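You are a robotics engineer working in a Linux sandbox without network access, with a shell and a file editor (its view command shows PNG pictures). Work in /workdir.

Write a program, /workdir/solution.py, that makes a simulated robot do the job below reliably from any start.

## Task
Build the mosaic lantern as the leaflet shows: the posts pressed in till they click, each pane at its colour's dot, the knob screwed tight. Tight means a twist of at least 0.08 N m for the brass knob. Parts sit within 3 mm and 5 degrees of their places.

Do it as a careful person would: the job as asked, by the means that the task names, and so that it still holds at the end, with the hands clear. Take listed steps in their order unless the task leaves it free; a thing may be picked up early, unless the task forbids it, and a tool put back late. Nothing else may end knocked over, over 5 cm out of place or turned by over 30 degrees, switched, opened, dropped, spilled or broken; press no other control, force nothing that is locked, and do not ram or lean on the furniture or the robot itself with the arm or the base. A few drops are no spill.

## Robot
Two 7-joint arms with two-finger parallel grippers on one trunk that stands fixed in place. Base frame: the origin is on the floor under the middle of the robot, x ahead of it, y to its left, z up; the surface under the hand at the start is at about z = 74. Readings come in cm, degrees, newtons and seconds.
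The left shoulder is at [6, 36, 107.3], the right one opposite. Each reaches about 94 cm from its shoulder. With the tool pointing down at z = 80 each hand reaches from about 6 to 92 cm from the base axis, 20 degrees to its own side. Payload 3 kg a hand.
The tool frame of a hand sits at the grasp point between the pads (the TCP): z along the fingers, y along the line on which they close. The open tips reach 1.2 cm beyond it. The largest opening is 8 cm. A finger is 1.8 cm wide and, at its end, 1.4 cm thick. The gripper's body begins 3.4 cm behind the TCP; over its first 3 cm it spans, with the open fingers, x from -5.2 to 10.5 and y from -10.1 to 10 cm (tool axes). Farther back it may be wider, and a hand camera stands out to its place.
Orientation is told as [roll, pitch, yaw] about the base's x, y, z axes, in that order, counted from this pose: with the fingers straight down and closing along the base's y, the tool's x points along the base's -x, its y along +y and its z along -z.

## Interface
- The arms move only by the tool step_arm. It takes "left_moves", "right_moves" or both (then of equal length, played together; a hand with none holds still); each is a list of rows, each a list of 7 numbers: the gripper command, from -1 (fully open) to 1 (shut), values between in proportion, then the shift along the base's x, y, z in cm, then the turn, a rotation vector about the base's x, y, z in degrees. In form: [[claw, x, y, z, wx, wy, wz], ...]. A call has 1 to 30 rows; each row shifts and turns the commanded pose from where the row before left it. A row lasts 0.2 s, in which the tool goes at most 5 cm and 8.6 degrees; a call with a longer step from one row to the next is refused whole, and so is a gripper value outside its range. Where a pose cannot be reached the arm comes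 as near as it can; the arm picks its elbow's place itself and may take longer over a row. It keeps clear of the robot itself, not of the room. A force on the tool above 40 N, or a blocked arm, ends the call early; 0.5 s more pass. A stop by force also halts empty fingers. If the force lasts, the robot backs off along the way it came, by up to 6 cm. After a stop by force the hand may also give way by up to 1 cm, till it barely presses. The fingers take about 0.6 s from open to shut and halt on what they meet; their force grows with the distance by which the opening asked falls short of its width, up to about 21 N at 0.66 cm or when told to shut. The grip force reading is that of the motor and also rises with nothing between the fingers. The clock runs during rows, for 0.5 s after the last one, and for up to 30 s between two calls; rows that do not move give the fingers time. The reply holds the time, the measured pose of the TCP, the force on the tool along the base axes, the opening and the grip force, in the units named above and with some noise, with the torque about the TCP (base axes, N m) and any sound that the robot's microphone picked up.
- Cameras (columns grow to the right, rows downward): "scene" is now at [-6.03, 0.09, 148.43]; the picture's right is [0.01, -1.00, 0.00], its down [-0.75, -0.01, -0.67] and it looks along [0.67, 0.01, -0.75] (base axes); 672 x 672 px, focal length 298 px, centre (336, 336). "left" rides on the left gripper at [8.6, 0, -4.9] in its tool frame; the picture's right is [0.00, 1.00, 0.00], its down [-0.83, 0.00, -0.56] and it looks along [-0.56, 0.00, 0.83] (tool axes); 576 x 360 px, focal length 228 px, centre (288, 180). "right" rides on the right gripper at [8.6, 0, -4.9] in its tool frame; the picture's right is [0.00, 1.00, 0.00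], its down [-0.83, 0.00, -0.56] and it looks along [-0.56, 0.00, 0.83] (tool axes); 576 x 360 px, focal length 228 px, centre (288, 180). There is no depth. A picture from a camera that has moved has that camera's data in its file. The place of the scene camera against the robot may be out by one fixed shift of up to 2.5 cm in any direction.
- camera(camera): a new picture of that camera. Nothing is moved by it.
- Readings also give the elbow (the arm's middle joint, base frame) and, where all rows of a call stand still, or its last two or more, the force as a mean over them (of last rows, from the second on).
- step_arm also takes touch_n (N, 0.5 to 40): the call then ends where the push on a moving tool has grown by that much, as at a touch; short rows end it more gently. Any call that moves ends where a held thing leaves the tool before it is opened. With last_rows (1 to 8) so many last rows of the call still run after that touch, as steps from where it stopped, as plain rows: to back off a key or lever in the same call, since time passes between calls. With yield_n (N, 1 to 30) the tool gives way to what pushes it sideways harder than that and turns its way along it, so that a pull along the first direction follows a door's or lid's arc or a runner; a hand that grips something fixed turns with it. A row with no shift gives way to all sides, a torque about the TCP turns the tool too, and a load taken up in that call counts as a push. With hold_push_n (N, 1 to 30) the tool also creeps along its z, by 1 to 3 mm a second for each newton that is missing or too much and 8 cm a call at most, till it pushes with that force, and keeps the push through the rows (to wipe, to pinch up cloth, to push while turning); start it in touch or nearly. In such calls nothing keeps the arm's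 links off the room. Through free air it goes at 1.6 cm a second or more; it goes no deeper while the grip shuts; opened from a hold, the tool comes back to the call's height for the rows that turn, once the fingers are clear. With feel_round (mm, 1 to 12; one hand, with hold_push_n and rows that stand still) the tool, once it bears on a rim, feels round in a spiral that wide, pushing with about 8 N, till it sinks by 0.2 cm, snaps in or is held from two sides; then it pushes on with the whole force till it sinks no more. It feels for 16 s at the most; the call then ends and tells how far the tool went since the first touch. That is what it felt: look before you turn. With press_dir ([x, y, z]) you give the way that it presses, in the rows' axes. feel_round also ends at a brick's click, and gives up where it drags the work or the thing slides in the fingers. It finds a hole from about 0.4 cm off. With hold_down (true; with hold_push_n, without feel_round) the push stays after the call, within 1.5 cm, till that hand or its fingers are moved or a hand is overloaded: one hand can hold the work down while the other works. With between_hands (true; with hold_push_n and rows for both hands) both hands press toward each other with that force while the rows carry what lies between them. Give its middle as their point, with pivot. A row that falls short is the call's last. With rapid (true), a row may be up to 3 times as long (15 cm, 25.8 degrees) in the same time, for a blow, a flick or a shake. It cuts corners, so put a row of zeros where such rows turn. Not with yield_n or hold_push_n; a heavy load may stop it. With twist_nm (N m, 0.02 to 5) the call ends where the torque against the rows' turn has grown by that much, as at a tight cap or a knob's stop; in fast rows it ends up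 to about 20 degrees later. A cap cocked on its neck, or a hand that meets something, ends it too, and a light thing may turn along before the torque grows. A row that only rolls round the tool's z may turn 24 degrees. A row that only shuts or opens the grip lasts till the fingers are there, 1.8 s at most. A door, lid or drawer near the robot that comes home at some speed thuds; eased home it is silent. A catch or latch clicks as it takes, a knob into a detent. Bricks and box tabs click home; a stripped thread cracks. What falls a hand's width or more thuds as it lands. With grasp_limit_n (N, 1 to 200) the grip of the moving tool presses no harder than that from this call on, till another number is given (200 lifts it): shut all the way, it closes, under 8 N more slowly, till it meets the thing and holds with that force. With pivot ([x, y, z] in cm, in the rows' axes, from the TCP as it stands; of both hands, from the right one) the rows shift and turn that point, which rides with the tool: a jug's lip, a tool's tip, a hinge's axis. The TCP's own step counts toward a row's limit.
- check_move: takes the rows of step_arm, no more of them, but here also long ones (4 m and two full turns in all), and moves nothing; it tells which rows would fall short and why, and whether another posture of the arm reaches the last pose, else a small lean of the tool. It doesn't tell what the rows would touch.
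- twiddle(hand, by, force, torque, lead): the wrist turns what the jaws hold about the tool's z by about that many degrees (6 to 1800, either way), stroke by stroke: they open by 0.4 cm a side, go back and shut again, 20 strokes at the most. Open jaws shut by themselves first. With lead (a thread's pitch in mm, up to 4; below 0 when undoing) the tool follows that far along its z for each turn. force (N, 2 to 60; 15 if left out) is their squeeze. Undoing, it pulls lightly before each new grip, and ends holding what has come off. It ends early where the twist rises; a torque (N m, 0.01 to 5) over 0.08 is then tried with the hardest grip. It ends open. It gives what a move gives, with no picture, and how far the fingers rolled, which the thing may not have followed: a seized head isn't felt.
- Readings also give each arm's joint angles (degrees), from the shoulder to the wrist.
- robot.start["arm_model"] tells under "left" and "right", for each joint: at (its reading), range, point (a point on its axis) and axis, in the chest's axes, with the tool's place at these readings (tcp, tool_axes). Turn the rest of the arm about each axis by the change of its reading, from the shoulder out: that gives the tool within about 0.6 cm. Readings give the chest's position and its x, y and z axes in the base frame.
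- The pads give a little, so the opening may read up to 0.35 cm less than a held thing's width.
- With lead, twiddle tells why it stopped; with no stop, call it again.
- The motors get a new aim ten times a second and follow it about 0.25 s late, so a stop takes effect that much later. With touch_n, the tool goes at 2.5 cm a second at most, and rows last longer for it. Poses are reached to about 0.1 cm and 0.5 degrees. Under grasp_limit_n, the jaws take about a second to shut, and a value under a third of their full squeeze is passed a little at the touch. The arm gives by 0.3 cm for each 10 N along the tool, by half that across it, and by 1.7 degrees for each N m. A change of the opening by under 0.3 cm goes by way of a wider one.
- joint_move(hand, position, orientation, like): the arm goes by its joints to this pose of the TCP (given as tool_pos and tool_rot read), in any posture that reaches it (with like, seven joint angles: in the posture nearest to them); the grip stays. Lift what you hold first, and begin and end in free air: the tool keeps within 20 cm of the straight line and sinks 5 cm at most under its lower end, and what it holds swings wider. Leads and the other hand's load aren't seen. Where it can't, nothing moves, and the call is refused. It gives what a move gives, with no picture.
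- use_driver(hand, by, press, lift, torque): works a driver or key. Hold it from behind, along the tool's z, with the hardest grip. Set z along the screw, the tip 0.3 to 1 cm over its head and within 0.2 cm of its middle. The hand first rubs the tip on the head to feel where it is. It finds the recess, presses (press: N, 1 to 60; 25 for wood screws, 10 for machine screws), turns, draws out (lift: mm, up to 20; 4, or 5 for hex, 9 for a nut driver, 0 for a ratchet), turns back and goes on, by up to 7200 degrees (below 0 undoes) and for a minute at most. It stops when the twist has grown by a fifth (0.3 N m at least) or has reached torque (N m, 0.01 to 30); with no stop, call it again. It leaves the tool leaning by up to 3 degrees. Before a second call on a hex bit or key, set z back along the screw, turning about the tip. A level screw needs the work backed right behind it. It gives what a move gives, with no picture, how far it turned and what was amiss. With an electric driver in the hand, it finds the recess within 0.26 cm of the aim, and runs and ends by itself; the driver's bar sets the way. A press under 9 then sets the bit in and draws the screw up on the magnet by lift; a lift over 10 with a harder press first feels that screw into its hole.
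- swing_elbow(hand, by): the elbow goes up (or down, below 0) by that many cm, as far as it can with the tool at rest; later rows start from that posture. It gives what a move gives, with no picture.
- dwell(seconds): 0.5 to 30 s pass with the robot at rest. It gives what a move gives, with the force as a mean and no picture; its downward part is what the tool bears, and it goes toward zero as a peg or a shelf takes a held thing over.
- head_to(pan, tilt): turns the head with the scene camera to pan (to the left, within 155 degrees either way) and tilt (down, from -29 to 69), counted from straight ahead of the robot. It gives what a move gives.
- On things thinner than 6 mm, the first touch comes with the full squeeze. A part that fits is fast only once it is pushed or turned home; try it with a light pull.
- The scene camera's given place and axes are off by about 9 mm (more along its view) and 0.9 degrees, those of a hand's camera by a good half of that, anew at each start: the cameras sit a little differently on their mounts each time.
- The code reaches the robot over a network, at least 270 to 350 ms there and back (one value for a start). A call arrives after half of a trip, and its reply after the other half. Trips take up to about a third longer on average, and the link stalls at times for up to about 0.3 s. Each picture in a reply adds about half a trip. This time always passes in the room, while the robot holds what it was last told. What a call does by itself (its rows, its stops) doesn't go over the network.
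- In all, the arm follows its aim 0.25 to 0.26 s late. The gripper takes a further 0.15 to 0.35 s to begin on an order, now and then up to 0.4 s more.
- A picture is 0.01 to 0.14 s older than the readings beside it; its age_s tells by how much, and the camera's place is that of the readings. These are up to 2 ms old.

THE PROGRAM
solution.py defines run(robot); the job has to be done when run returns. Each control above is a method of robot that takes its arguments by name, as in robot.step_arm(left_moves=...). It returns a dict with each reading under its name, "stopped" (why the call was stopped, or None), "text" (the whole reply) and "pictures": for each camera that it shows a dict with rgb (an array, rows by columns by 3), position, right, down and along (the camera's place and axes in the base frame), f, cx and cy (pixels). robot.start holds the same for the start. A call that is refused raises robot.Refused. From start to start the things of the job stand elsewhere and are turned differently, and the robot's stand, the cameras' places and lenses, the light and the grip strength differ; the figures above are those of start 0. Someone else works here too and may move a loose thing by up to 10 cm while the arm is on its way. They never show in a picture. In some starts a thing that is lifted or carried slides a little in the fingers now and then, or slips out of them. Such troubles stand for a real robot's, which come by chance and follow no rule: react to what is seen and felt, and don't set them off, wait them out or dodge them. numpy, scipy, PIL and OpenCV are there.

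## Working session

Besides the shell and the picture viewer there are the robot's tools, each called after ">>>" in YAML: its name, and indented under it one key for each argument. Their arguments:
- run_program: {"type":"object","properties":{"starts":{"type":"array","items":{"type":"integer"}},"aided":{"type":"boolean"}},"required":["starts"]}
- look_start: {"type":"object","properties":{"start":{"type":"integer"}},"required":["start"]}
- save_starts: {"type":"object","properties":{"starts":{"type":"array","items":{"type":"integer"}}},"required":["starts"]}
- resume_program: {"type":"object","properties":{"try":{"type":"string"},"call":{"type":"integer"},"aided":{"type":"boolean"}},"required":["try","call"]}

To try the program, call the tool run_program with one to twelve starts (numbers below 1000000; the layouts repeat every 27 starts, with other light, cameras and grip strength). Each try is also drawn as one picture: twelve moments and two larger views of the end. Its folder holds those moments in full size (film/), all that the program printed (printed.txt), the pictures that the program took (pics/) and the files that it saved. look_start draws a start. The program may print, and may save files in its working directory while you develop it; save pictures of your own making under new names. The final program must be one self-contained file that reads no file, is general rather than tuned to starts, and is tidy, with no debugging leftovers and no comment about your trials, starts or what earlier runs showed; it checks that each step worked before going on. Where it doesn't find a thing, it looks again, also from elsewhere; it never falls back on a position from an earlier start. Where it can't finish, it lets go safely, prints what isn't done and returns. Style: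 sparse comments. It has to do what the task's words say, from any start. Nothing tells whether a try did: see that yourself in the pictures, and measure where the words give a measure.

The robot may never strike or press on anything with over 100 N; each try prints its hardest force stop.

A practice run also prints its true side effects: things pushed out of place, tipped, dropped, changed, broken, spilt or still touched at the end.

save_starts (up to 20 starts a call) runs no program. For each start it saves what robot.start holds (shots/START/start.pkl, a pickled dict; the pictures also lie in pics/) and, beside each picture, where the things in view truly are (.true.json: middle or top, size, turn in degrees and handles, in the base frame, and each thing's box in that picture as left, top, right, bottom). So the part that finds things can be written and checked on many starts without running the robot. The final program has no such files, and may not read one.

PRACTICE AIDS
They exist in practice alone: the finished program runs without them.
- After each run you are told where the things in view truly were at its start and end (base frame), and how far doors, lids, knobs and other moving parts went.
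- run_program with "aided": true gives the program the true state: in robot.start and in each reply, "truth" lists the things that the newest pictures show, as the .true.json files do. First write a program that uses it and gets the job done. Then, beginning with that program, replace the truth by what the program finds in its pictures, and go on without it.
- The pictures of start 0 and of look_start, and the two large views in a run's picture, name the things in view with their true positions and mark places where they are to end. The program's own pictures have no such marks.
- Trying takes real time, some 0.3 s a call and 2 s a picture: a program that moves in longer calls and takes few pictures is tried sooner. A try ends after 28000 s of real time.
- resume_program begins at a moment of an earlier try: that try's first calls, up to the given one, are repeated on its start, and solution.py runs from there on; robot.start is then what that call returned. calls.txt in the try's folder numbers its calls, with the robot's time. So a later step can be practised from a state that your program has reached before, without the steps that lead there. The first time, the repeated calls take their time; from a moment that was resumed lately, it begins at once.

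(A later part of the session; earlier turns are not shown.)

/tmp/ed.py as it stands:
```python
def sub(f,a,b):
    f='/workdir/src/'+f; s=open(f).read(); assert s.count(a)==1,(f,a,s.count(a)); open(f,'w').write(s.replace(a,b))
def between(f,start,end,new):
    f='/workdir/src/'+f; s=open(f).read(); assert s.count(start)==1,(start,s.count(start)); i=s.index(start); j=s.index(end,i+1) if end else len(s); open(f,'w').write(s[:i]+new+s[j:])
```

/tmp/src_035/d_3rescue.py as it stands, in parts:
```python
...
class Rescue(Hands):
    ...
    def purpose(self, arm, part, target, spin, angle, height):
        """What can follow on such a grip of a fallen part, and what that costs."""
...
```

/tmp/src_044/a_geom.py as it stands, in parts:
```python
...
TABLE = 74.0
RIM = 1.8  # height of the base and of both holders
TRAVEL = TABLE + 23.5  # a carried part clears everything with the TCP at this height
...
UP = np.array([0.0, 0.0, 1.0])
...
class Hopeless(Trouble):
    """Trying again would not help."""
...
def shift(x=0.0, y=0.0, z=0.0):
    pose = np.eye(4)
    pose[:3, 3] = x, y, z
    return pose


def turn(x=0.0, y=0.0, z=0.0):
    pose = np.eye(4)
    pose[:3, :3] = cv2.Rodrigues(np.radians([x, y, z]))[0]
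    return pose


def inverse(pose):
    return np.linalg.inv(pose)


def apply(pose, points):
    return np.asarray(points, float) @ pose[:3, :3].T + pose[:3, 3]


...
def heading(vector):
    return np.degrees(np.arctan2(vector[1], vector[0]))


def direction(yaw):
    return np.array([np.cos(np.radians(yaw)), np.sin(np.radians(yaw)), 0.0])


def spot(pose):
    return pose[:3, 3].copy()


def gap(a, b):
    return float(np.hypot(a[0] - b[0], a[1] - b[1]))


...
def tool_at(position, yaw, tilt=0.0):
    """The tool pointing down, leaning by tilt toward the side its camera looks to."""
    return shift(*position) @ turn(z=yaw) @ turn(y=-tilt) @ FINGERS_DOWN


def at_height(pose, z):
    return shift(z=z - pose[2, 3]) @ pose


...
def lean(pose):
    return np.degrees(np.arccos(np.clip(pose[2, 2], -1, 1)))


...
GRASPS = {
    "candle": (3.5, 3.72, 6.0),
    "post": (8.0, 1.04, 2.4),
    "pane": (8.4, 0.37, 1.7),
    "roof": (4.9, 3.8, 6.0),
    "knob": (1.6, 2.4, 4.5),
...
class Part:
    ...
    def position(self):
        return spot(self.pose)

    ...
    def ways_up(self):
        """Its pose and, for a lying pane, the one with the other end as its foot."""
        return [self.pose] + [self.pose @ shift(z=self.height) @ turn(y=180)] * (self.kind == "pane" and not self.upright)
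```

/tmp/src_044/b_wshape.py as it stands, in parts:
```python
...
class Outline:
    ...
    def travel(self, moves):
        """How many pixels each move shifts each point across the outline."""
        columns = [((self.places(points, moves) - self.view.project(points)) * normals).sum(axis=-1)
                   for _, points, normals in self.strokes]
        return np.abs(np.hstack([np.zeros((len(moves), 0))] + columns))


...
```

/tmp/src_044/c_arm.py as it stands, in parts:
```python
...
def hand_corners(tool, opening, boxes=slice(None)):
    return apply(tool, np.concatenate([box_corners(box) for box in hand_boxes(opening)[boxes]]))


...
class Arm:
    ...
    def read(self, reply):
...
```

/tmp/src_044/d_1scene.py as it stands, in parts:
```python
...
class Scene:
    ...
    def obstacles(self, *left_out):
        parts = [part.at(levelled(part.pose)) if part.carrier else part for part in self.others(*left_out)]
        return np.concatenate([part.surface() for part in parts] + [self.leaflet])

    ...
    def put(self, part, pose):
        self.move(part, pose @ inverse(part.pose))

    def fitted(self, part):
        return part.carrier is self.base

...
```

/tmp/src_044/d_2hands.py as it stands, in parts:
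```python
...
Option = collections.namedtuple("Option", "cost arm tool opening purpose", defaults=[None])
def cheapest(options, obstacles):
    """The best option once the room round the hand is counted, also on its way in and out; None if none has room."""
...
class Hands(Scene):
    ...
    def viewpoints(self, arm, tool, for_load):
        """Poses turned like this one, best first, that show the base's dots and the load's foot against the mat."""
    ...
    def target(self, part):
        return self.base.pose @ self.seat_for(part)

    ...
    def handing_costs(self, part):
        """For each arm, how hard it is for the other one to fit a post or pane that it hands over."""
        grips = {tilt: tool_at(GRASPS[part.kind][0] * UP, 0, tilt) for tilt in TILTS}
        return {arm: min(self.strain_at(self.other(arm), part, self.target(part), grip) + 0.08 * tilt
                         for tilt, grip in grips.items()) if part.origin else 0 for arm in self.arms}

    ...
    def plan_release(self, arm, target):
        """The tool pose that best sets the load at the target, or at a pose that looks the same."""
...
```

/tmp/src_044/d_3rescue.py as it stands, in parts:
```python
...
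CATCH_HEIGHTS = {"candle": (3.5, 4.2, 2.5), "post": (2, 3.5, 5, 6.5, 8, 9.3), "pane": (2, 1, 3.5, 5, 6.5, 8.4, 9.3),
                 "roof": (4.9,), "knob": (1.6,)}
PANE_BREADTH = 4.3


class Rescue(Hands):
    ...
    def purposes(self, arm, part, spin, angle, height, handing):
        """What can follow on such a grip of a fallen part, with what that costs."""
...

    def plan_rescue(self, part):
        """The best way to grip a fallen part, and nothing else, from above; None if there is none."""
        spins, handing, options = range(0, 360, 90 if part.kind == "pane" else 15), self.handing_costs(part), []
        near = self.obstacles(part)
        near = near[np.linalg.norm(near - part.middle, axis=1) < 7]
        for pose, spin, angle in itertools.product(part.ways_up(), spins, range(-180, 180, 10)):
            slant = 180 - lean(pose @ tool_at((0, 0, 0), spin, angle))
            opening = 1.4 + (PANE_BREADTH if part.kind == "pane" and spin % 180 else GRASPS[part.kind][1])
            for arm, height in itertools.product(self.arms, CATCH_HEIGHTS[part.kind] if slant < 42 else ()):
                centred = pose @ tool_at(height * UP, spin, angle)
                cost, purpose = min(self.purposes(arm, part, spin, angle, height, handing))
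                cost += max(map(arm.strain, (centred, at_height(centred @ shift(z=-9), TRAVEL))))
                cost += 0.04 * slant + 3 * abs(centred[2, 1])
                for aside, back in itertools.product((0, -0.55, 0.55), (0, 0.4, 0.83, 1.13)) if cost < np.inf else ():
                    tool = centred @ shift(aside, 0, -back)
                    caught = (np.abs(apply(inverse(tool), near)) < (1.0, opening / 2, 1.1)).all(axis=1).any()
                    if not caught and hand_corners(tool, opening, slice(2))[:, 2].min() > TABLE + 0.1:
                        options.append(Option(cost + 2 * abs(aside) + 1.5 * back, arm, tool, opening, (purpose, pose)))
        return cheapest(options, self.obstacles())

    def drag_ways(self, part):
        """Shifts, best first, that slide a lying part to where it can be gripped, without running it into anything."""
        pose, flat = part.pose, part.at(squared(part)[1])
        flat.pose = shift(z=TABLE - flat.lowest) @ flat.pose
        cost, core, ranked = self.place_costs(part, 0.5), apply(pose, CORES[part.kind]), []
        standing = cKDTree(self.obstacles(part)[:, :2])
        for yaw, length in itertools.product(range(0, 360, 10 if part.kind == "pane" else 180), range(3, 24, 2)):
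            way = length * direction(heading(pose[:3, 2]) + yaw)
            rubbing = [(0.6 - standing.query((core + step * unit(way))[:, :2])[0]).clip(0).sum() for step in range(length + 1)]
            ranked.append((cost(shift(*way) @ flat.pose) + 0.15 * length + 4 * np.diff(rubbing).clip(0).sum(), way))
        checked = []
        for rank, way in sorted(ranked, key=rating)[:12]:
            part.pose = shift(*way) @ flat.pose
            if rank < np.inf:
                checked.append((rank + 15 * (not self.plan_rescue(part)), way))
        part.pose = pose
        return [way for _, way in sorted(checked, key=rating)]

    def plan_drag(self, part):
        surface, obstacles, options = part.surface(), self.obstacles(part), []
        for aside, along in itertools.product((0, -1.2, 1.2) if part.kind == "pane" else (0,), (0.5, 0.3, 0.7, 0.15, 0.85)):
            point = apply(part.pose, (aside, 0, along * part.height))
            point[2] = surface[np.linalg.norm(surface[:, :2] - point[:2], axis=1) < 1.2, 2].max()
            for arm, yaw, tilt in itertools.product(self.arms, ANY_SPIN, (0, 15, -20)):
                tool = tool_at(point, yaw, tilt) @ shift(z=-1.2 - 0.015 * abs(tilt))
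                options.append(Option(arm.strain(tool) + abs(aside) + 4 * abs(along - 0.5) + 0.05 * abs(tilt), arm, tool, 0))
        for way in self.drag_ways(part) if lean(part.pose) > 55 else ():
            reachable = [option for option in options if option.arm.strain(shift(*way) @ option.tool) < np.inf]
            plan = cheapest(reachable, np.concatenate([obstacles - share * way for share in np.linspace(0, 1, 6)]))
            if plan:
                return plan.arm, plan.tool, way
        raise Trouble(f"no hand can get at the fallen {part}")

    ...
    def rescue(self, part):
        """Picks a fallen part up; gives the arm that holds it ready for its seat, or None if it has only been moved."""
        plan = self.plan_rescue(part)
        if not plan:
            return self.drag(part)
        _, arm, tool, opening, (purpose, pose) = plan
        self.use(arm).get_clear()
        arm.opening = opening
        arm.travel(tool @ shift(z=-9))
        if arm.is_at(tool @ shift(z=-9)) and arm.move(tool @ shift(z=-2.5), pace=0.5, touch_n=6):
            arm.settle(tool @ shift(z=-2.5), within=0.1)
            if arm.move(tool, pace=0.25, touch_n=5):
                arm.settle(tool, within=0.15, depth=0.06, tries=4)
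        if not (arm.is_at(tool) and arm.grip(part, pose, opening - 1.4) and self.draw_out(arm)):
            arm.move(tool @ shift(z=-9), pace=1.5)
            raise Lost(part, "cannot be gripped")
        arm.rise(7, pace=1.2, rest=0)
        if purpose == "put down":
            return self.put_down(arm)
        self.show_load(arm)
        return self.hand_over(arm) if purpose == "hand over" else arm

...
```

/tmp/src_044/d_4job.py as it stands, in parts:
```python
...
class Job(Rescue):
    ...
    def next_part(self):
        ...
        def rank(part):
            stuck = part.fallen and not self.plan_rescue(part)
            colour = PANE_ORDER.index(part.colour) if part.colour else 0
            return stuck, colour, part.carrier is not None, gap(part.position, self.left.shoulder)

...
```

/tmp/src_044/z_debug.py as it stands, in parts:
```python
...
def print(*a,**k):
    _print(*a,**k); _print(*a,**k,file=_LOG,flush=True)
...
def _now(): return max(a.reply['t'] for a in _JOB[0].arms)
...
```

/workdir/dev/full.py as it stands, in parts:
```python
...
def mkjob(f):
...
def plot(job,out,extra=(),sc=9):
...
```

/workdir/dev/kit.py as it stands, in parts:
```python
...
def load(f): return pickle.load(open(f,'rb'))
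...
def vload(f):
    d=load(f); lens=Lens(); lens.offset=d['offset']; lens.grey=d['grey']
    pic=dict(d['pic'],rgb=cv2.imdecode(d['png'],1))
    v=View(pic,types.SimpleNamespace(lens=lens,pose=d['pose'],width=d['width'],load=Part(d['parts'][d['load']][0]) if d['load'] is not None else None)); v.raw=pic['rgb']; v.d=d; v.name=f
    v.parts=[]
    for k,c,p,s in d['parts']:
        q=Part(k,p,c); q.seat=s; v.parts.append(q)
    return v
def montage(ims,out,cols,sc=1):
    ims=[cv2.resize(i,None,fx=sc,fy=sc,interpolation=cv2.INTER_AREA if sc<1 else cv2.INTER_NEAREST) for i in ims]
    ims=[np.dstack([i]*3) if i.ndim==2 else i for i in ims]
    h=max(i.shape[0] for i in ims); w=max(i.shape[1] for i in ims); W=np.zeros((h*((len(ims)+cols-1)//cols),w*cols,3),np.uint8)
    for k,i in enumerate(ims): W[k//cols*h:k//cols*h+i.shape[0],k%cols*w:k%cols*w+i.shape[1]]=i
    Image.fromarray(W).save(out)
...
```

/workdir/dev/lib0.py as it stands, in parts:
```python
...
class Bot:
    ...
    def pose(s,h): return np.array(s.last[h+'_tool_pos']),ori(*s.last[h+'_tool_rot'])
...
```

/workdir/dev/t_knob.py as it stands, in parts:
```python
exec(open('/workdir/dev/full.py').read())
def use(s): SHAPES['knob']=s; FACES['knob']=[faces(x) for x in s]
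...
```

```bash
cd /workdir; cat > dev/t_in.py <<'E'
exec(open('/workdir/dev/full.py').read())
src=open('/workdir/src/d_3rescue.py').read()
def variant(*subs):
    s=src
    for a,b in subs:
        assert a in s,a
        s=s.replace(a,b)
    g=dict(globals()); exec(s,g); return g['Rescue']
R=variant(('(0, 15, -20)','(0, 15, -20, 35, 50, 65)'),('(0.5, 0.3, 0.7, 0.15, 0.85)','(0.5, 0.3, 0.7, 0.15, 0.85, 0.07, 0.93)'))
def drag(job,part):
    t=time.time()
    try: arm,tool,way=R.plan_drag(job,part)
    except Trouble: return f'None {[w.round() for w in job.drag_ways(part)[:2]]} {time.time()-t:.0f}s'
    return f'{arm.hand} slant {180-lean(tool):.0f} yaw {heading(tool[:3,2]):.0f} at {apply(inverse(part.pose),spot(tool@shift(z=1.2))).round(1)} way {way.round(1)} {time.time()-t:.0f}s'
job=mkjob('/workdir/runs/041_start56/'+sorted(os.listdir('/workdir/runs/041_start56'))[-1])
pane=[p for p in job.panes if not p.carrier][0]; print(pane.middle,job.rack.position,drag(job,pane)); plot(job,'/tmp/p56.png')
job=mkjob('/workdir/runs/041_start57/v060_circle.pkl')
post=[p for p in job.posts if not p.carrier][0]
print(drag(job,post))
free=job.target(post); post.pose,post.carrier=free,job.base
job.put(job.base,shift(65.2,-1.8,TABLE))
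job.knob.pose=shift(67.6,-17.6,TABLE); job.roof.pose=shift(79.9,-22,TABLE)
pane=job.panes[0]; pane.carrier=None
for k in range(6):
  for r in (2.4,3.5,4.4):
    pane.pose=job.base.pose@turn(z=60*k+60)@shift(r,0,RIM+2.17)@turn(z=90)@turn(y=90)@shift(z=-5)
    print(k,r,pane.middle,drag(job,pane),flush=True)
E
python3 dev/t_in.py
```

```text
[92.526 27.492 74.2  ] [82.935 22.841 74.   ] None [array([-19.,   1.,   0.]), array([-18.,  -6.,   0.])] 17s
None [array([  3., -13.,   0.]), array([  3., -15.,   0.])] 11s
0 2.4 [66.4    0.278 77.97 ] left slant 35 yaw -60 at [-2.6 -0.2  9.6] way [-1.9 10.8  0. ] 17s
0 3.5 [66.95   1.231 77.97 ] left slant 35 yaw -45 at [-2.6 -0.1  9.6] way [ 0. 11.  0.] 16s
0 4.4 [67.4    2.011 77.97 ] left slant 35 yaw -120 at [-2.6 -0.3  5. ] way [ 0. 11.  0.] 12s
1 2.4 [64.     0.278 77.97 ] left slant 0 yaw 0 at [-2.2  0.   0.7] way [ 8.5 14.7  0. ] 9s
1 3.5 [63.45   1.231 77.97 ] left slant 35 yaw -120 at [-2.6 -0.2  0.4] way [ 0. 11.  0.] 43s
1 4.4 [63.     2.011 77.97 ] left slant 35 yaw -60 at [-2.6 -0.3  5. ] way [ 5.1 14.1  0. ] 26s
2 2.4 [62.8  -1.8  77.97] left slant 35 yaw -60 at [-2.6 -0.2  0.4] way [ 0. 17.  0.] 15s
2 3.5 [61.7  -1.8  77.97] left slant 35 yaw -60 at [-2.6 -0.2  0.4] way [ 0. 15.  0.] 19s
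2 4.4 [60.8  -1.8  77.97] left slant 35 yaw -75 at [-2.6 -0.1  0.4] way [ 0. 15.  0.] 18s
3 2.4 [64.    -3.878 77.97 ] right slant 20 yaw 120 at [-2.5 -0.1  9.4] way [11.3 -6.5  0. ] 19s
3 3.5 [63.45  -4.831 77.97 ] right slant 50 yaw 60 at [-2.7 -0.6  5. ] way [ -3.  -16.7   0. ] 24s
3 4.4 [63.    -5.611 77.97 ] right slant 35 yaw 60 at [-2.6 -0.3  5. ] way [ -2.6 -14.8   0. ] 10s
4 2.4 [66.4   -3.878 77.97 ] left slant 0 yaw 0 at [-2.2  0.   0.7] way [ -6.5 -11.3   0. ] 11s
4 3.5 [66.95  -4.831 77.97 ] right slant 35 yaw 45 at [-2.6 -0.1  0.4] way [ -3.8 -10.3   0. ] 16s
4 4.4 [67.4   -5.611 77.97 ] right slant 35 yaw 45 at [-2.6 -0.1  0.4] way [-5.5 -9.5  0. ] 16s
5 2.4 [67.6  -1.8  77.97] left slant 20 yaw -120 at [-2.5 -0.1  9.4] way [7.1 8.4 0. ] 24s
5 3.5 [68.7  -1.8  77.97] left slant 35 yaw -105 at [-2.6 -0.1  9.6] way [ 0. 13.  0.] 27s
5 4.4 [69.6  -1.8  77.97] left slant 35 yaw -105 at [-2.6 -0.1  9.6] way [4.5 7.8 0. ] 38s
```

```bash
cd /workdir; cat > dev/t_in.py <<'E'
exec(open('/workdir/dev/full.py').read())
src=open('/workdir/src/d_3rescue.py').read()
def variant(*subs):
    s=src
    for a,b in subs:
        assert a in s,a
        s=s.replace(a,b)
    g=dict(globals()); exec(s,g); return g['Rescue']
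A=[('slant < 42','slant < 65')]
B=A+[('(0, 0.4, 0.83, 1.13))','(0, 0.4, 0.83, 1.13, 1.7, 2.2, 2.7))'),('if not caught and','if (back<1.2 or part.kind=="pane" and spin%180==0 and (np.abs(apply(inverse(pose)@tool,(0,0,.55))-(0,0,5))<(2.17,1,5)).all()) and not caught and')]
C=B+[('opening = 1.4 +','opening = 0.8 +')]
Rs=[variant(*v) for v in (A,B,C)]
def show(R,job,part):
    t=time.time(); r=R.plan_rescue(job,part)
    return (r and f'{r.cost:.0f} {r.arm.hand[0]} {r.purpose[0][:4]} s{180-lean(r.tool):.0f} y{heading(r.tool[:3,2]):.0f} {apply(inverse(r.purpose[1]),spot(r.tool)).round(1)[::2]}' or '-')+f' {time.time()-t:.0f}s'
job=mkjob('/workdir/runs/041_start57/v060_circle.pkl')
post=[p for p in job.posts if not p.carrier][0]
print([show(R,job,post) for R in Rs])
free=job.target(post); post.pose,post.carrier=free,job.base
job.put(job.base,shift(65.2,-1.8,TABLE))
job.knob.pose=shift(67.6,-17.6,TABLE); job.roof.pose=shift(79.9,-22,TABLE)
pane=job.panes[0]; pane.carrier=None
for k in range(6):
  for r in (2.4,3.5):
    pane.pose=job.base.pose@turn(z=60*k+60)@shift(r,0,RIM+2.17)@turn(z=90)@turn(y=90)@shift(z=-5)
    print(k,r,[show(R,job,pane) for R in Rs],flush=True)
E
python3 dev/t_in.py
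```

```text
['- 1s', '- 1s', '- 2s']
0 2.4 ['- 4s', '- 6s', '- 7s']
0 3.5 ['- 6s', '- 9s', '8 r keep s60 y-30 [-0.6 10.3] 1s']
1 2.4 ['- 4s', '- 6s', '- 7s']
1 3.5 ['- 7s', '- 9s', '8 l keep s60 y30 [-0.6 10.3] 1s']
2 2.4 ['- 3s', '- 4s', '- 5s']
2 3.5 ['- 4s', '- 7s', '- 6s']
3 2.4 ['- 3s', '- 5s', '- 6s']
3 3.5 ['- 7s', '- 10s', '8 r keep s60 y-30 [ 0.6 10.3] 1s']
4 2.4 ['- 3s', '- 5s', '- 6s']
4 3.5 ['- 5s', '- 7s', '8 l keep s60 y30 [ 0.6 10.3] 1s']
5 2.4 ['- 2s', '- 4s', '- 4s']
5 3.5 ['- 4s', '- 6s', '- 6s']
```

```bash
cd /workdir; python3 - <<'E'
exec(open('dev/ed.py').read())
between('d_3rescue.py','    def plan_rescue(self, part):','    def drag_ways','''    def plan_rescue(self, part):
        """The best way to grip a fallen part, and nothing else; None if there is none."""
        spins, handing, options = range(0, 360, 90 if part.kind == "pane" else 15), self.handing_costs(part), []
        near = self.obstacles(part)
        near = near[np.linalg.norm(near - part.middle, axis=1) < 7]
        for pose, spin, angle in itertools.product(part.ways_up(), spins, range(-180, 180, 10)):
            slant = 180 - lean(pose @ tool_at((0, 0, 0), spin, angle))
            width = PANE_BREADTH if part.kind == "pane" and spin % 180 else GRASPS[part.kind][1]
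            for arm, height in itertools.product(self.arms, CATCH_HEIGHTS[part.kind] if slant < 72 else ()):
                centred = pose @ tool_at(height * UP, spin, angle)
                cost, purpose = min(self.purposes(arm, part, spin, angle, height, handing))
                cost += max(map(arm.strain, (centred, at_height(centred @ shift(z=-9), TRAVEL))))
                cost += 0.04 * slant + 0.5 * max(0, slant - 42) + 3 * abs(centred[2, 1])
                for aside, back, play, awkward in CATCH_VARIANTS if cost < np.inf else ():
                    tool, opening = centred @ shift(aside, 0, -back), width + play
                    caught = (np.abs(apply(inverse(tool), near)) < (1.0, opening / 2, 1.1)).all(axis=1).any()
                    if not caught and hand_corners(tool, opening, slice(2))[:, 2].min() > TABLE + 0.1:
                        options.append(Option(cost + awkward, arm, tool, opening, (purpose, pose, width)))
        return cheapest(options, self.obstacles())

''')
sub('d_3rescue.py','PANE_BREADTH = 4.3\n','''# How far the grip is set aside and back, the play between the open fingers, and what that costs.
CATCH_VARIANTS = [(aside, back, play, 2 * abs(aside) + 1.5 * back + 10 * (1.4 - play))
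                  for aside in (0, -0.55, 0.55) for back in (0, 0.4, 0.83, 1.13) for play in (1.4, 0.8)]
PANE_BREADTH = 4.3
''')
sub('d_3rescue.py','(purpose, pose) = plan','(purpose, pose, width) = plan')
sub('d_3rescue.py','opening - 1.4) and','width) and')
sub('d_4job.py','stuck = part.fallen and not self.plan_rescue(part)','stuck = part.fallen and gap(part.middle, self.base.position) > 7 and not self.plan_rescue(part)')
E
cat > dev/x_over.py <<'E'

# dev only: let a post and a pane go over the base, then stop once the pane is fitted
_PLAN={}
class _Done(BaseException): pass
_insert0=Hands.insert
def _insert(self,arm,seat,force):
    if 'rng' not in _PLAN:
        rng=_PLAN['rng']=np.random.default_rng(int(self.base.position[0]*1e5)%100000)
        _PLAN['post']=int(rng.integers(1,6)) if _POSTS else -1; _PLAN['pane']=int(rng.integers(0,6))
    rng=_PLAN['rng']; kind=arm.load.kind
    if kind in('post','pane') and _PLAN[kind]==sum(map(self.fitted,self.posts if kind=='post' else self.panes)):
        _PLAN[kind]=-1; _PLAN['part']=arm.load
        p=self.base.position+7*np.sqrt(rng.random())*direction(360*rng.random())
        goal=self.viewpoints(arm,self.plan_release(arm,self.base.pose@seat),True)[0]; goal[:2,3]=p[:2]
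        arm.travel(goal); print('   DROP',_now(),arm.load,'no',sum(map(self.fitted,self.parts)),(p-self.base.position).round(1))
        self.left.robot.step_arm(**{arm.hand+'_moves':[[1-(arm.width+1.6)/4,0,0,0,0,0,0]]*4}); arm.play([[0]*6]*3)
    return _insert0(self,arm,seat,force)
Hands.insert=_insert
_step0=Job.step
def _step(self):
    p=_PLAN.get('part')
    if p and p.kind=='pane' and self.fitted(p): print('RECOVERED',_now()); raise Hopeless('stop')
    return _step0(self)
Job.step=_step
_POSTS=False
E
./build.sh debug dev/x_over.py
```

```text
1919 solution.py
```

>>> run_program:
  starts: [76,77,78,79,80,81,82,83]
  aided: true

```text
start 76: the program ran to its end; ended at 678 s after 321 calls; force stops 0; side effects: none; picture: runs/045_start76/film.png
truly, at the start (base frame, cm): lantern base middle [76.7, -8.3, 74.9], turned -73.0 degrees; pillar candle middle [60.7, -18.7, 77.3], turned -55.0 degrees; lantern roof middle [79.4, -25.4, 77.2], turned -90.0 degrees; yellow mosaic pane middle [82.9, 21.3, 79.4], turned 0.0 degrees; green mosaic pane middle [82.9, 24.9, 79.4], turned 0.0 degrees; purple mosaic pane middle [82.9, 17.7, 79.4], turned 0.0 degrees; yellow mosaic pane middle [82.9, 10.5, 79.4], turned 0.0 degrees; green mosaic pane middle [82.9, 6.9, 79.4], turned 0.0 degrees; purple mosaic pane middle [82.9, 14.1, 79.4], turned 0.0 degrees; brass knob middle [60.3, -26.4, 75.3], turned -160.0 degrees; brass post middle [63.7, 20.6, 79.8], turned -101.0 degrees; brass post middle [62.8, 15.7, 79.8], turned -101.0 degrees; brass post middle [61.8, 10.7, 79.8], turned -101.0 degrees; brass post middle [68.6, 19.6, 79.8], turned -101.0 degrees; brass post middle [67.7, 14.7, 79.8], turned -101.0 degrees; brass post middle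 [66.8, 9.8, 79.8], turned -101.0 degrees
truly, at the end (base frame, cm): lantern base middle [64.6, -2.2, 74.9], turned -72.0 degrees; pillar candle middle [64.6, -2.1, 77.9], turned -52.0 degrees; lantern roof middle [79.4, -25.4, 77.2], turned -90.0 degrees; yellow mosaic pane middle [68.5, -5.6, 79.6], turned 49.0 degrees; green mosaic pane middle [69.7, -0.4, 79.6], turned -72.0 degrees; purple mosaic pane middle [82.9, 17.7, 79.4], turned 0.0 degrees; yellow mosaic pane middle [60.7, 1.3, 79.6], turned 48.0 degrees; green mosaic pane middle [82.9, 6.9, 79.4], turned 0.0 degrees; purple mosaic pane middle [82.9, 14.5, 79.4], turned 0.0 degrees; brass knob middle [60.3, -26.4, 75.3], turned -160.0 degrees; brass post middle [70.5, -3.4, 79.9], turned -102.0 degrees; brass post middle [66.5, -7.9, 79.9], turned -113.0 degrees; brass post middle [68.6, 2.3, 79.9], turned -102.0 degrees; brass post middle [60.6, -6.6, 79.9], turned -102.0 degrees; brass post middle [62.7, 3.5, 79.9], turned -102.0 degrees; brass post middle [58.7, -0.9, 79.9], turned -102.0 degrees
   held 191.8 post True q0.61 [ 0.   -0.05 -2.21] ERR [0.01 0.02 0.17] tilt 0.4/0
   DROP 471.3 green pane no 9 [-0.8  5.9  0. ]
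Trouble: the green pane slipped out of the fingers
   located 493.7 green pane [63.7  3.7 80.7] lean 0 in None
   plan green pane 19.3 left put down slant 20 at [ 0.   0.3 10.1]
   located 567.3 green pane [ 63.4 -19.7  74.2] lean 90 in None
   plan green pane 5.2 right hand over slant 0 at [0.  1.1 2. ]
   shown 616.7 green pane q0.84 [2.01 0.03 1.24] ERR [0.05 0.04 0.03] tilt 1.2/179
RECOVERED 671.5
Trouble: stop
Not fitted: green pane, purple pane, purple pane, roof, knob

start 77: the program ran to its end; ended at 1079 s after 417 calls; force stops 0; side effects: none; picture: runs/045_start77/film.png
truly, at the start (base frame, cm): lantern base middle [75.6, 1.6, 74.9], turned -99.0 degrees; pillar candle middle [57.8, 4.1, 77.3], turned -131.0 degrees; lantern roof middle [70.4, -21.6, 77.2], turned -72.0 degrees; yellow mosaic pane middle [82.9, 28.4, 79.4], turned 0.0 degrees; green mosaic pane middle [82.9, 32.0, 79.4], turned 0.0 degrees; purple mosaic pane middle [82.9, 24.8, 79.4], turned 0.0 degrees; yellow mosaic pane middle [82.9, 17.6, 79.4], turned 0.0 degrees; green mosaic pane middle [82.9, 14.0, 79.4], turned 0.0 degrees; purple mosaic pane middle [82.9, 21.2, 79.4], turned 0.0 degrees; brass knob middle [60.7, -34.7, 75.3], turned 47.0 degrees; brass post middle [61.3, 28.1, 79.8], turned -77.0 degrees; brass post middle [62.4, 23.2, 79.8], turned -77.0 degrees; brass post middle [63.6, 18.3, 79.8], turned -77.0 degrees; brass post middle [66.2, 29.2, 79.8], turned -77.0 degrees; brass post middle [67.3, 24.3, 79.8], turned -77.0 degrees; brass post middle [68.4, 19.4, 79.8], turned -77.0 degrees
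truly, at the end (base frame, cm): lantern base middle [68.3, 3.3, 74.9], turned -101.0 degrees; pillar candle middle [68.2, 3.3, 77.9], turned -140.0 degrees; lantern roof middle [70.4, -21.6, 77.2], turned -72.0 degrees; yellow mosaic pane middle [70.0, -1.6, 79.6], turned 20.0 degrees; green mosaic pane middle [73.0, 2.4, 79.6], turned -101.0 degrees; purple mosaic pane middle [82.7, 1.3, 74.2], turned -146.0 degrees; yellow mosaic pane middle [66.5, 8.2, 79.6], turned 19.0 degrees; green mosaic pane middle [63.1, 4.2, 79.6], turned -101.0 degrees; purple mosaic pane middle [71.7, 7.2, 79.6], turned -41.0 degrees; brass knob middle [60.7, -34.7, 75.3], turned 47.0 degrees; brass post middle [72.8, -0.6, 79.9], turned -86.0 degrees; brass post middle [73.9, 5.3, 79.9], turned -100.0 degrees; brass post middle [67.2, -2.6, 79.9], turned -101.0 degrees; brass post middle [69.4, 9.2, 79.9], turned -71.0 degrees; brass post middle [62.6, 1.3, 79.9], turned -101.0 degrees; brass post middle [63.7, 7.2, 79.9], turned -86.0 degrees
   DROP 570.2 purple pane no 11 [6.1 0.1 0. ]
Trouble: the purple pane slipped out of the fingers
   located 622.5 purple pane [82.7  1.3 74.2] lean 90 in None
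   located 694.5 purple pane [82.7  1.2 74.2] lean 90 in None
   plan purple pane None
Trouble: no hand can get at the fallen purple pane
   located 734.8 purple pane [82.7  1.2 74.2] lean 90 in None
   plan purple pane None
Trouble: no hand can get at the fallen purple pane
   located 774.4 purple pane [82.7  1.3 74.2] lean 90 in None
   plan purple pane None
Trouble: no hand can get at the fallen purple pane
   located 816.1 purple pane [82.7  1.2 74.2] lean 90 in None
   plan purple pane None
Trouble: no hand can get at the fallen purple pane
   located 857.4 purple pane [82.7  1.3 74.2] lean 90 in None
   plan purple pane None
Trouble: no hand can get at the fallen purple pane
   located 896.1 purple pane [82.7  1.3 74.2] lean 90 in None
   plan purple pane None
Trouble: no hand can get at the fallen purple pane
   located 934.3 purple pane [82.7  1.3 74.2] lean 90 in None
   plan purple pane None
Trouble: no hand can get at the fallen purple pane
   located 973.4 purple pane [82.7  1.3 74.2] lean 90 in None
   plan purple pane None
Trouble: no hand can get at the fallen purple pane
   located 1013.1 purple pane [82.7  1.2 74.2] lean 90 in None
   plan purple pane None
Trouble: no hand can get at the fallen purple pane
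   located 1053.0 purple pane [82.7  1.2 74.2] lean 90 in None
   plan purple pane None
Trouble: no hand can get at the fallen purple pane
Not fitted: purple pane, roof, knob

start 78: the program ran to its end; ended at 597 s after 289 calls; force stops 0; side effects: none; picture: runs/045_start78/film.png
truly, at the start (base frame, cm): lantern base middle [66.0, -0.3, 74.9], turned 64.0 degrees; pillar candle middle [61.1, 16.9, 77.3], turned -131.0 degrees; lantern roof middle [74.3, -17.0, 77.2], turned -132.0 degrees; yellow mosaic pane middle [82.9, 35.4, 79.4], turned 0.0 degrees; green mosaic pane middle [82.9, 39.0, 79.4], turned 0.0 degrees; purple mosaic pane middle [82.9, 31.8, 79.4], turned 0.0 degrees; yellow mosaic pane middle [82.9, 24.6, 79.4], turned 0.0 degrees; green mosaic pane middle [82.9, 21.0, 79.4], turned 0.0 degrees; purple mosaic pane middle [82.9, 28.2, 79.4], turned 0.0 degrees; brass knob middle [58.2, -11.7, 75.3], turned 118.0 degrees; brass post middle [64.1, 30.1, 79.8], turned -78.0 degrees; brass post middle [65.2, 25.2, 79.8], turned -78.0 degrees; brass post middle [66.2, 20.3, 79.8], turned -78.0 degrees; brass post middle [69.0, 31.1, 79.8], turned -78.0 degrees; brass post middle [70.1, 26.3, 79.8], turned -78.0 degrees; brass post middle [71.1, 21.4, 79.8], turned -78.0 degrees
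truly, at the end (base frame, cm): lantern base middle [66.1, -0.3, 74.9], turned 65.0 degrees; pillar candle middle [66.1, -0.3, 77.9], turned -156.0 degrees; lantern roof middle [74.3, -17.0, 77.2], turned -132.0 degrees; yellow mosaic pane middle [66.5, -5.9, 79.6], turned 5.0 degrees; green mosaic pane middle [70.8, -2.6, 79.6], turned 65.0 degrees; purple mosaic pane middle [82.9, 31.8, 79.4], turned 0.0 degrees; yellow mosaic pane middle [65.6, 4.9, 79.6], turned 5.0 degrees; green mosaic pane middle [82.9, 21.0, 79.4], turned 0.0 degrees; purple mosaic pane middle [82.9, 28.6, 79.4], turned 0.0 degrees; brass knob middle [58.2, -11.7, 75.3], turned 118.0 degrees; brass post middle [69.5, -5.3, 79.9], turned -85.0 degrees; brass post middle [72.0, 0.2, 79.9], turned -84.0 degrees; brass post middle [63.5, -5.8, 79.9], turned -116.0 degrees; brass post middle [68.6, 5.1, 79.9], turned -85.0 degrees; brass post middle [60.1, -0.8, 79.9], turned -70.0 degrees; brass post middle [62.6, 4.6, 79.9], turned -114.0 degrees
   DROP 436.8 green pane no 9 [ 1.6 -3.5  0. ]
Trouble: the green pane slipped out of the fingers
   located 490.6 green pane [72.5 11.6 74.2] lean 90 in None
   plan green pane 5.3 left hand over slant 0 at [0.  1.1 2. ]
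   shown 533.3 green pane q0.80 [2.12 0.02 0.92] ERR [-0.05  0.11 -0.11] tilt 1.1/0
RECOVERED 590.8
Trouble: stop
Not fitted: green pane, purple pane, purple pane, roof, knob

start 79: the program ran to its end; ended at 613 s after 286 calls; force stops 0; side effects: none; picture: runs/045_start79/film.png
truly, at the start (base frame, cm): lantern base middle [75.4, 6.8, 74.9], turned -91.0 degrees; pillar candle middle [60.4, -4.2, 77.3], turned 93.0 degrees; lantern roof middle [81.3, -13.0, 77.2], turned -112.0 degrees; yellow mosaic pane middle [82.9, 35.4, 79.4], turned 0.0 degrees; green mosaic pane middle [82.9, 39.0, 79.4], turned 0.0 degrees; purple mosaic pane middle [82.9, 31.8, 79.4], turned 0.0 degrees; yellow mosaic pane middle [82.9, 24.6, 79.4], turned 0.0 degrees; green mosaic pane middle [82.9, 21.0, 79.4], turned 0.0 degrees; purple mosaic pane middle [82.9, 28.2, 79.4], turned 0.0 degrees; brass knob middle [59.6, -13.6, 75.3], turned 142.0 degrees; brass post middle [58.3, 28.0, 79.8], turned -58.0 degrees; brass post middle [61.0, 23.8, 79.8], turned -58.0 degrees; brass post middle [63.7, 19.5, 79.8], turned -58.0 degrees; brass post middle [62.5, 30.7, 79.8], turned -58.0 degrees; brass post middle [65.2, 26.4, 79.8], turned -58.0 degrees; brass post middle [67.9, 22.2, 79.8], turned -58.0 degrees
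truly, at the end (base frame, cm): lantern base middle [68.2, 4.1, 74.9], turned -91.0 degrees; pillar candle middle [68.1, 4.1, 77.9], turned 92.0 degrees; lantern roof middle [81.3, -13.0, 77.2], turned -112.0 degrees; yellow mosaic pane middle [70.7, -0.5, 79.6], turned 29.0 degrees; green mosaic pane middle [82.9, 39.0, 79.4], turned 0.0 degrees; purple mosaic pane middle [83.0, 31.8, 79.4], turned 0.0 degrees; yellow mosaic pane middle [65.7, 8.6, 79.6], turned -151.0 degrees; green mosaic pane middle [83.0, 21.0, 79.4], turned 0.0 degrees; purple mosaic pane middle [83.0, 28.2, 79.4], turned 0.0 degrees; brass knob middle [59.6, -13.6, 75.3], turned 142.0 degrees; brass post middle [73.3, 1.0, 79.9], turned -77.0 degrees; brass post middle [73.4, 7.0, 79.9], turned -62.0 degrees; brass post middle [62.9, 1.2, 79.9], turned -80.0 degrees; brass post middle [68.1, -1.9, 79.9], turned -77.0 degrees; brass post middle [68.3, 10.1, 79.9], turned -42.0 degrees; brass post middle [63.0, 7.2, 79.9], turned -64.0 degrees
   held 255.8 post True q0.49 [ 0.    0.01 -1.32] ERR [0.1  0.01 0.23] tilt 0.1/0
   held 293.5 post True q0.51 [-0.    0.01 -1.3 ] ERR [0.06 0.05 0.29] tilt 0.2/0
   held 322.5 post True q0.49 [ 0.    0.   -2.06] ERR [0.09 0.02 0.09] tilt 0.2/0
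   DROP 415.7 yellow pane no 8 [ 5.  -1.6  0. ]
Trouble: the yellow pane slipped out of the fingers
   located 436.4 yellow pane [73.3  2.5 80.8] lean 0 in None
   plan yellow pane 18.9 left put down slant 20 at [0.  0.5 9.1]
   located 513.7 yellow pane [69.3 37.1 74.2] lean 90 in None
   plan yellow pane 5.3 left hand over slant 0 at [-0.   1.1  2. ]
   shown 561.1 yellow pane q0.55 [ 2.27 -0.06  1.04] ERR [-0.09 -0.01 -0.2 ] tilt 0.6/180
RECOVERED 606.0
Trouble: stop
Not fitted: green pane, purple pane, purple pane, green pane, roof, knob

start 80: the program ran to its end; ended at 905 s after 350 calls; force stops 0; side effects: none; picture: runs/045_start80/film.png
truly, at the start (base frame, cm): lantern base middle [76.4, -5.5, 74.9], turned -93.0 degrees; pillar candle middle [59.2, -9.9, 77.3], turned -79.0 degrees; lantern roof middle [77.4, -28.7, 77.2], turned -103.0 degrees; yellow mosaic pane middle [82.9, 21.3, 79.4], turned 0.0 degrees; green mosaic pane middle [82.9, 24.9, 79.4], turned 0.0 degrees; purple mosaic pane middle [82.9, 17.7, 79.4], turned 0.0 degrees; yellow mosaic pane middle [82.9, 10.5, 79.4], turned 0.0 degrees; green mosaic pane middle [82.9, 6.9, 79.4], turned 0.0 degrees; purple mosaic pane middle [82.9, 14.1, 79.4], turned 0.0 degrees; brass knob middle [59.5, -26.9, 75.3], turned 142.0 degrees; brass post middle [60.9, 15.2, 79.8], turned -68.0 degrees; brass post middle [62.8, 10.6, 79.8], turned -68.0 degrees; brass post middle [64.6, 5.9, 79.8], turned -68.0 degrees; brass post middle [65.6, 17.1, 79.8], turned -68.0 degrees; brass post middle [67.4, 12.4, 79.8], turned -68.0 degrees; brass post middle [69.3, 7.8, 79.8], turned -68.0 degrees
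truly, at the end (base frame, cm): lantern base middle [76.2, -11.1, 74.9], turned -101.0 degrees; pillar candle middle [76.1, -11.2, 77.9], turned -91.0 degrees; lantern roof middle [77.4, -28.7, 77.2], turned -103.0 degrees; yellow mosaic pane middle [78.0, -16.4, 79.6], turned 19.0 degrees; green mosaic pane middle [81.8, -12.2, 79.7], turned -101.0 degrees; purple mosaic pane middle [82.9, 17.7, 79.4], turned 0.0 degrees; yellow mosaic pane middle [74.4, -5.8, 79.6], turned 19.0 degrees; green mosaic pane middle [76.9, -9.0, 79.5], turned -72.0 degrees; purple mosaic pane middle [82.9, 14.3, 79.4], turned 0.0 degrees; brass knob middle [59.5, -26.9, 75.3], turned 142.0 degrees; brass post middle [80.7, -15.1, 79.9], turned -87.0 degrees; brass post middle [75.0, -17.0, 79.9], turned -72.0 degrees; brass post middle [77.4, -5.3, 79.9], turned -86.0 degrees; brass post middle [81.9, -9.2, 79.9], turned -101.0 degrees; brass post middle [70.5, -13.1, 79.9], turned -71.0 degrees; brass post middle [71.7, -7.2, 79.9], turned -72.0 degrees
   DROP 532.1 green pane no 10 [3.7 1.9 0. ]
Trouble: the green pane slipped out of the fingers
   located 558.1 green pane [62.2 -4.4 79.6] lean 54 in None
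   plan green pane None
Trouble: no hand can get at the fallen green pane
   located 596.3 green pane [62.2 -4.3 79.5] lean 54 in None
   plan green pane None
Trouble: no hand can get at the fallen green pane
   located 633.6 green pane [62.3 -4.3 79.5] lean 55 in None
   plan green pane None
Trouble: no hand can get at the fallen green pane
   located 669.2 green pane [62.2 -4.4 79.5] lean 55 in None
   plan green pane None
Trouble: no hand can get at the fallen green pane
   located 705.7 green pane [62.2 -4.4 79.6] lean 55 in None
   plan green pane None
Trouble: no hand can get at the fallen green pane
   located 743.3 green pane [62.2 -4.4 79.5] lean 55 in None
   plan green pane None
Trouble: no hand can get at the fallen green pane
   located 779.7 green pane [62.2 -4.4 79.6] lean 55 in None
   plan green pane None
Trouble: no hand can get at the fallen green pane
   located 817.6 green pane [62.2 -4.3 79.5] lean 54 in None
   plan green pane None
Trouble: no hand can get at the fallen green pane
   located 853.1 green pane [62.3 -4.4 79.6] lean 55 in None
   plan green pane None
   dragged 897.5 green pane [19.86 -6.81  0.  ]
Not fitted: green pane, purple pane, purple pane, roof, knob

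start 81: the program ran to its end; ended at 693 s after 305 calls; force stops 0; side effects: none; picture: runs/045_start81/film.png
truly, at the start (base frame, cm): lantern base middle [74.0, -8.1, 74.9], turned -100.0 degrees; pillar candle middle [64.9, -31.8, 77.3], turned 14.0 degrees; lantern roof middle [79.4, -25.4, 77.2], turned -90.0 degrees; yellow mosaic pane middle [82.9, 21.3, 79.4], turned 0.0 degrees; green mosaic pane middle [82.9, 24.9, 79.4], turned 0.0 degrees; purple mosaic pane middle [82.9, 17.7, 79.4], turned 0.0 degrees; yellow mosaic pane middle [82.9, 10.5, 79.4], turned 0.0 degrees; green mosaic pane middle [82.9, 6.9, 79.4], turned 0.0 degrees; purple mosaic pane middle [82.9, 14.1, 79.4], turned 0.0 degrees; brass knob middle [62.4, -15.0, 75.3], turned 48.0 degrees; brass post middle [63.8, 21.9, 79.8], turned -54.0 degrees; brass post middle [66.7, 17.9, 79.8], turned -54.0 degrees; brass post middle [69.6, 13.8, 79.8], turned -54.0 degrees; brass post middle [67.8, 24.8, 79.8], turned -54.0 degrees; brass post middle [70.7, 20.8, 79.8], turned -54.0 degrees; brass post middle [73.7, 16.7, 79.8], turned -54.0 degrees
truly, at the end (base frame, cm): lantern base middle [66.0, -0.5, 74.9], turned -102.0 degrees; pillar candle middle [66.0, -0.4, 77.9], turned 20.0 degrees; lantern roof middle [79.4, -25.4, 77.2], turned -90.0 degrees; yellow mosaic pane middle [67.6, -5.4, 79.6], turned 18.0 degrees; green mosaic pane middle [71.1, -1.5, 79.6], turned -101.0 degrees; purple mosaic pane middle [82.9, 17.7, 79.4], turned 0.0 degrees; yellow mosaic pane middle [64.4, 4.3, 79.6], turned 18.0 degrees; green mosaic pane middle [83.0, 6.9, 79.4], turned 0.0 degrees; purple mosaic pane middle [82.9, 14.4, 79.4], turned 0.0 degrees; brass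 knob middle [62.4, -15.0, 75.3], turned 48.0 degrees; brass post middle [70.5, -4.5, 79.9], turned -72.0 degrees; brass post middle [64.8, -6.4, 79.9], turned -73.0 degrees; brass post middle [60.3, -2.4, 79.9], turned -101.0 degrees; brass post middle [71.7, 1.4, 79.9], turned -56.0 degrees; brass post middle [67.3, 5.4, 79.9], turned -56.0 degrees; brass post middle [61.6, 3.5, 79.9], turned -72.0 degrees
   DROP 464.3 green pane no 9 [3.1 3.2 0. ]
Trouble: the green pane slipped out of the fingers
   located 488.3 green pane [70.3  2.4 80.6] lean 12 in None
   plan green pane 18.8 left put down slant 28 at [-0.  -0.7 10.2]
   located 581.4 green pane [ 64.7 -20.1  74.2] lean 90 in None
   plan green pane 7.0 right hand over slant 0 at [0.  1.1 2. ]
   shown 634.1 green pane q0.84 [ 1.93 -0.06  1.13] ERR [ 0.04 -0.07  0.04] tilt 0.6/0
RECOVERED 686.4
Trouble: stop
Not fitted: green pane, purple pane, purple pane, roof, knob

start 82: the program ran to its end; ended at 761 s after 355 calls; force stops 0; side effects: none; picture: runs/045_start82/film.png
truly, at the start (base frame, cm): lantern base middle [76.9, -1.7, 74.9], turned -84.0 degrees; pillar candle middle [69.2, -27.8, 77.3], turned 46.0 degrees; lantern roof middle [79.4, -18.4, 77.2], turned -90.0 degrees; yellow mosaic pane middle [82.9, 28.4, 79.4], turned 0.0 degrees; green mosaic pane middle [82.9, 32.0, 79.4], turned 0.0 degrees; purple mosaic pane middle [82.9, 24.8, 79.4], turned 0.0 degrees; yellow mosaic pane middle [82.9, 17.6, 79.4], turned 0.0 degrees; green mosaic pane middle [82.9, 14.0, 79.4], turned 0.0 degrees; purple mosaic pane middle [82.9, 21.2, 79.4], turned 0.0 degrees; brass knob middle [72.4, -32.9, 75.3], turned 115.0 degrees; brass post middle [67.7, 23.1, 79.8],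 turned -113.0 degrees; brass post middle [65.7, 18.5, 79.8], turned -113.0 degrees; brass post middle [63.7, 13.9, 79.8], turned -113.0 degrees; brass post middle [72.3, 21.1, 79.8], turned -113.0 degrees; brass post middle [70.3, 16.5, 79.8], turned -113.0 degrees; brass post middle [68.3, 11.9, 79.8], turned -113.0 degrees
truly, at the end (base frame, cm): lantern base middle [66.2, 0.1, 74.9], turned -87.0 degrees; pillar candle middle [66.1, 0.1, 77.9], turned 82.0 degrees; lantern roof middle [79.4, -18.4, 77.2], turned -90.0 degrees; yellow mosaic pane middle [69.0, -4.3, 79.6], turned 33.0 degrees; green mosaic pane middle [71.4, 0.3, 79.6], turned -86.0 degrees; purple mosaic pane middle [82.9, 24.6, 79.4], turned 0.0 degrees; yellow mosaic pane middle [63.1, 4.7, 79.6], turned 33.0 degrees; green mosaic pane middle [61.0, -0.3, 79.6], turned 94.0 degrees; purple mosaic pane middle [82.9, 21.0, 79.4], turned 0.0 degrees; brass knob middle [72.4, -32.9, 75.3], turned 115.0 degrees; brass post middle [71.2, 3.4, 79.9], turned -116.0 degrees; brass post middle [66.6, -5.9, 79.9], turned -117.0 degrees; brass post middle [71.6, -2.6, 79.9], turned -116.0 degrees; brass post middle [60.8, 2.8, 79.9], turned -117.0 degrees; brass post middle [65.8, 6.1, 79.9], turned -117.0 degrees; brass post middle [61.2, -3.2, 79.9], turned -116.0 degrees
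   DROP 550.1 green pane no 10 [-3.2  1.4  0. ]
Trouble: the green pane slipped out of the fingers
   located 573.3 green pane [61.4  1.9 80.7] lean 0 in None
   plan green pane 20.2 left put down slant 10 at [ 0.   0.2 10.4]
   located 653.5 green pane [ 63.6 -17.1  74.2] lean 90 in None
   plan green pane 4.9 right hand over slant 0 at [0.  1.1 2. ]
   shown 703.7 green pane q0.83 [1.98 0.02 1.13] ERR [-0.    0.02 -0.02] tilt 0.3/180
RECOVERED 754.8
Trouble: stop
Not fitted: purple pane, purple pane, roof, knob

start 83: the program ran to its end; ended at 666 s after 294 calls; force stops 0; side effects: none; picture: runs/045_start83/film.png
truly, at the start (base frame, cm): lantern base middle [75.9, 0.8, 74.9], turned -91.0 degrees; pillar candle middle [58.8, -12.2, 77.3], turned 75.0 degrees; lantern roof middle [74.3, -25.9, 77.2], turned -50.0 degrees; yellow mosaic pane middle [82.9, 28.4, 79.4], turned 0.0 degrees; green mosaic pane middle [82.9, 32.0, 79.4], turned 0.0 degrees; purple mosaic pane middle [82.9, 24.8, 79.4], turned 0.0 degrees; yellow mosaic pane middle [82.9, 17.6, 79.4], turned 0.0 degrees; green mosaic pane middle [82.9, 14.0, 79.4], turned 0.0 degrees; purple mosaic pane middle [82.9, 21.2, 79.4], turned 0.0 degrees; brass knob middle [60.7, -19.2, 75.3], turned 28.0 degrees; brass post middle [62.2, 29.2, 79.8], turned -83.0 degrees; brass post middle [62.8, 24.3, 79.8], turned -83.0 degrees; brass post middle [63.4, 19.3, 79.8], turned -83.0 degrees; brass post middle [67.1, 29.9, 79.8], turned -83.0 degrees; brass post middle [67.8, 24.9, 79.8], turned -83.0 degrees; brass post middle [68.4, 20.0, 79.8], turned -83.0 degrees
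truly, at the end (base frame, cm): lantern base middle [68.2, 3.3, 74.9], turned -94.0 degrees; pillar candle middle [68.1, 3.3, 77.9], turned 75.0 degrees; lantern roof middle [74.3, -25.9, 77.2], turned -50.0 degrees; yellow mosaic pane middle [70.4, -1.4, 79.6], turned 27.0 degrees; green mosaic pane middle [82.9, 31.9, 79.4], turned 0.0 degrees; purple mosaic pane middle [82.9, 24.7, 79.4], turned 0.0 degrees; yellow mosaic pane middle [65.8, 8.0, 79.6], turned 26.0 degrees; green mosaic pane middle [82.9, 13.9, 79.4], turned 0.0 degrees; purple mosaic pane middle [82.9, 21.4, 79.4], turned 0.0 degrees; brass knob middle [60.7, -19.2, 75.3], turned 28.0 degrees; brass post middle [73.2, 0.0, 79.9], turned -79.0 degrees; brass post middle [73.5, 6.0, 79.9], turned -93.0 degrees; brass post middle [67.8, -2.7, 79.9], turned -109.0 degrees; brass post middle [68.5, 9.3, 79.9], turned -79.0 degrees; brass post middle [62.8, 0.7, 79.9], turned -93.0 degrees; brass post middle [63.2, 6.6, 79.9], turned -94.0 degrees
   DROP 423.3 yellow pane no 8 [ 4.2 -0.3  0. ]
Trouble: the yellow pane slipped out of the fingers
   located 549.8 yellow pane [63.5 -4.4 75.2] lean 77 in None
   plan yellow pane 5.6 right hand over slant 13 at [ 0.  -1.1  2. ]
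   shown 605.2 yellow pane q0.80 [2.2  0.05 0.83] ERR [-0.04 -0.   -0.05] tilt 0.5/180
RECOVERED 660.1
Trouble: stop
Not fitted: green pane, purple pane, purple pane, green pane, roof, knob
```

```bash
cd /workdir
cat > dev/t_two.py <<'E'
exec(open('/workdir/dev/full.py').read())
ims=[]
for s in (77,80):
    fs=sorted(glob.glob(f'/workdir/runs/045_start{s}/v*_circle.pkl')); f=fs[-5]; print(f)
    job=mkjob(f); pane=[p for p in job.panes if not p.carrier][0]; print(pane.pose,job.mat,job.leaflet[0])
    ims.append(plot(job,None)[:360,200:776])
    for g in fs[-8:-6]: ims.append(vload(g).raw)
montage(ims,'/tmp/two.png',3)
E
python3 dev/t_two.py
```

```text
/workdir/runs/045_start77/v098_circle.pkl
[[-0.835 -0.    -0.551 85.478]
 [-0.551  0.     0.835 -2.914]
 [-0.     1.    -0.    74.2  ]
 [ 0.     0.     0.     1.   ]] (array([ 55.   , -37.489]), array([87.805, 35.136])) [ 95.505 -40.     74.   ]
/workdir/runs/045_start80/v081_circle.pkl
[[ 0.389  0.43  -0.815 66.301]
 [-0.763  0.646 -0.024 -4.244]
 [ 0.516  0.631  0.579 76.655]
 [ 0.     0.     0.     1.   ]] (array([ 55.  , -38.03]), array([87.916, 28.039])) [ 95.57 -40.    74.  ]
```

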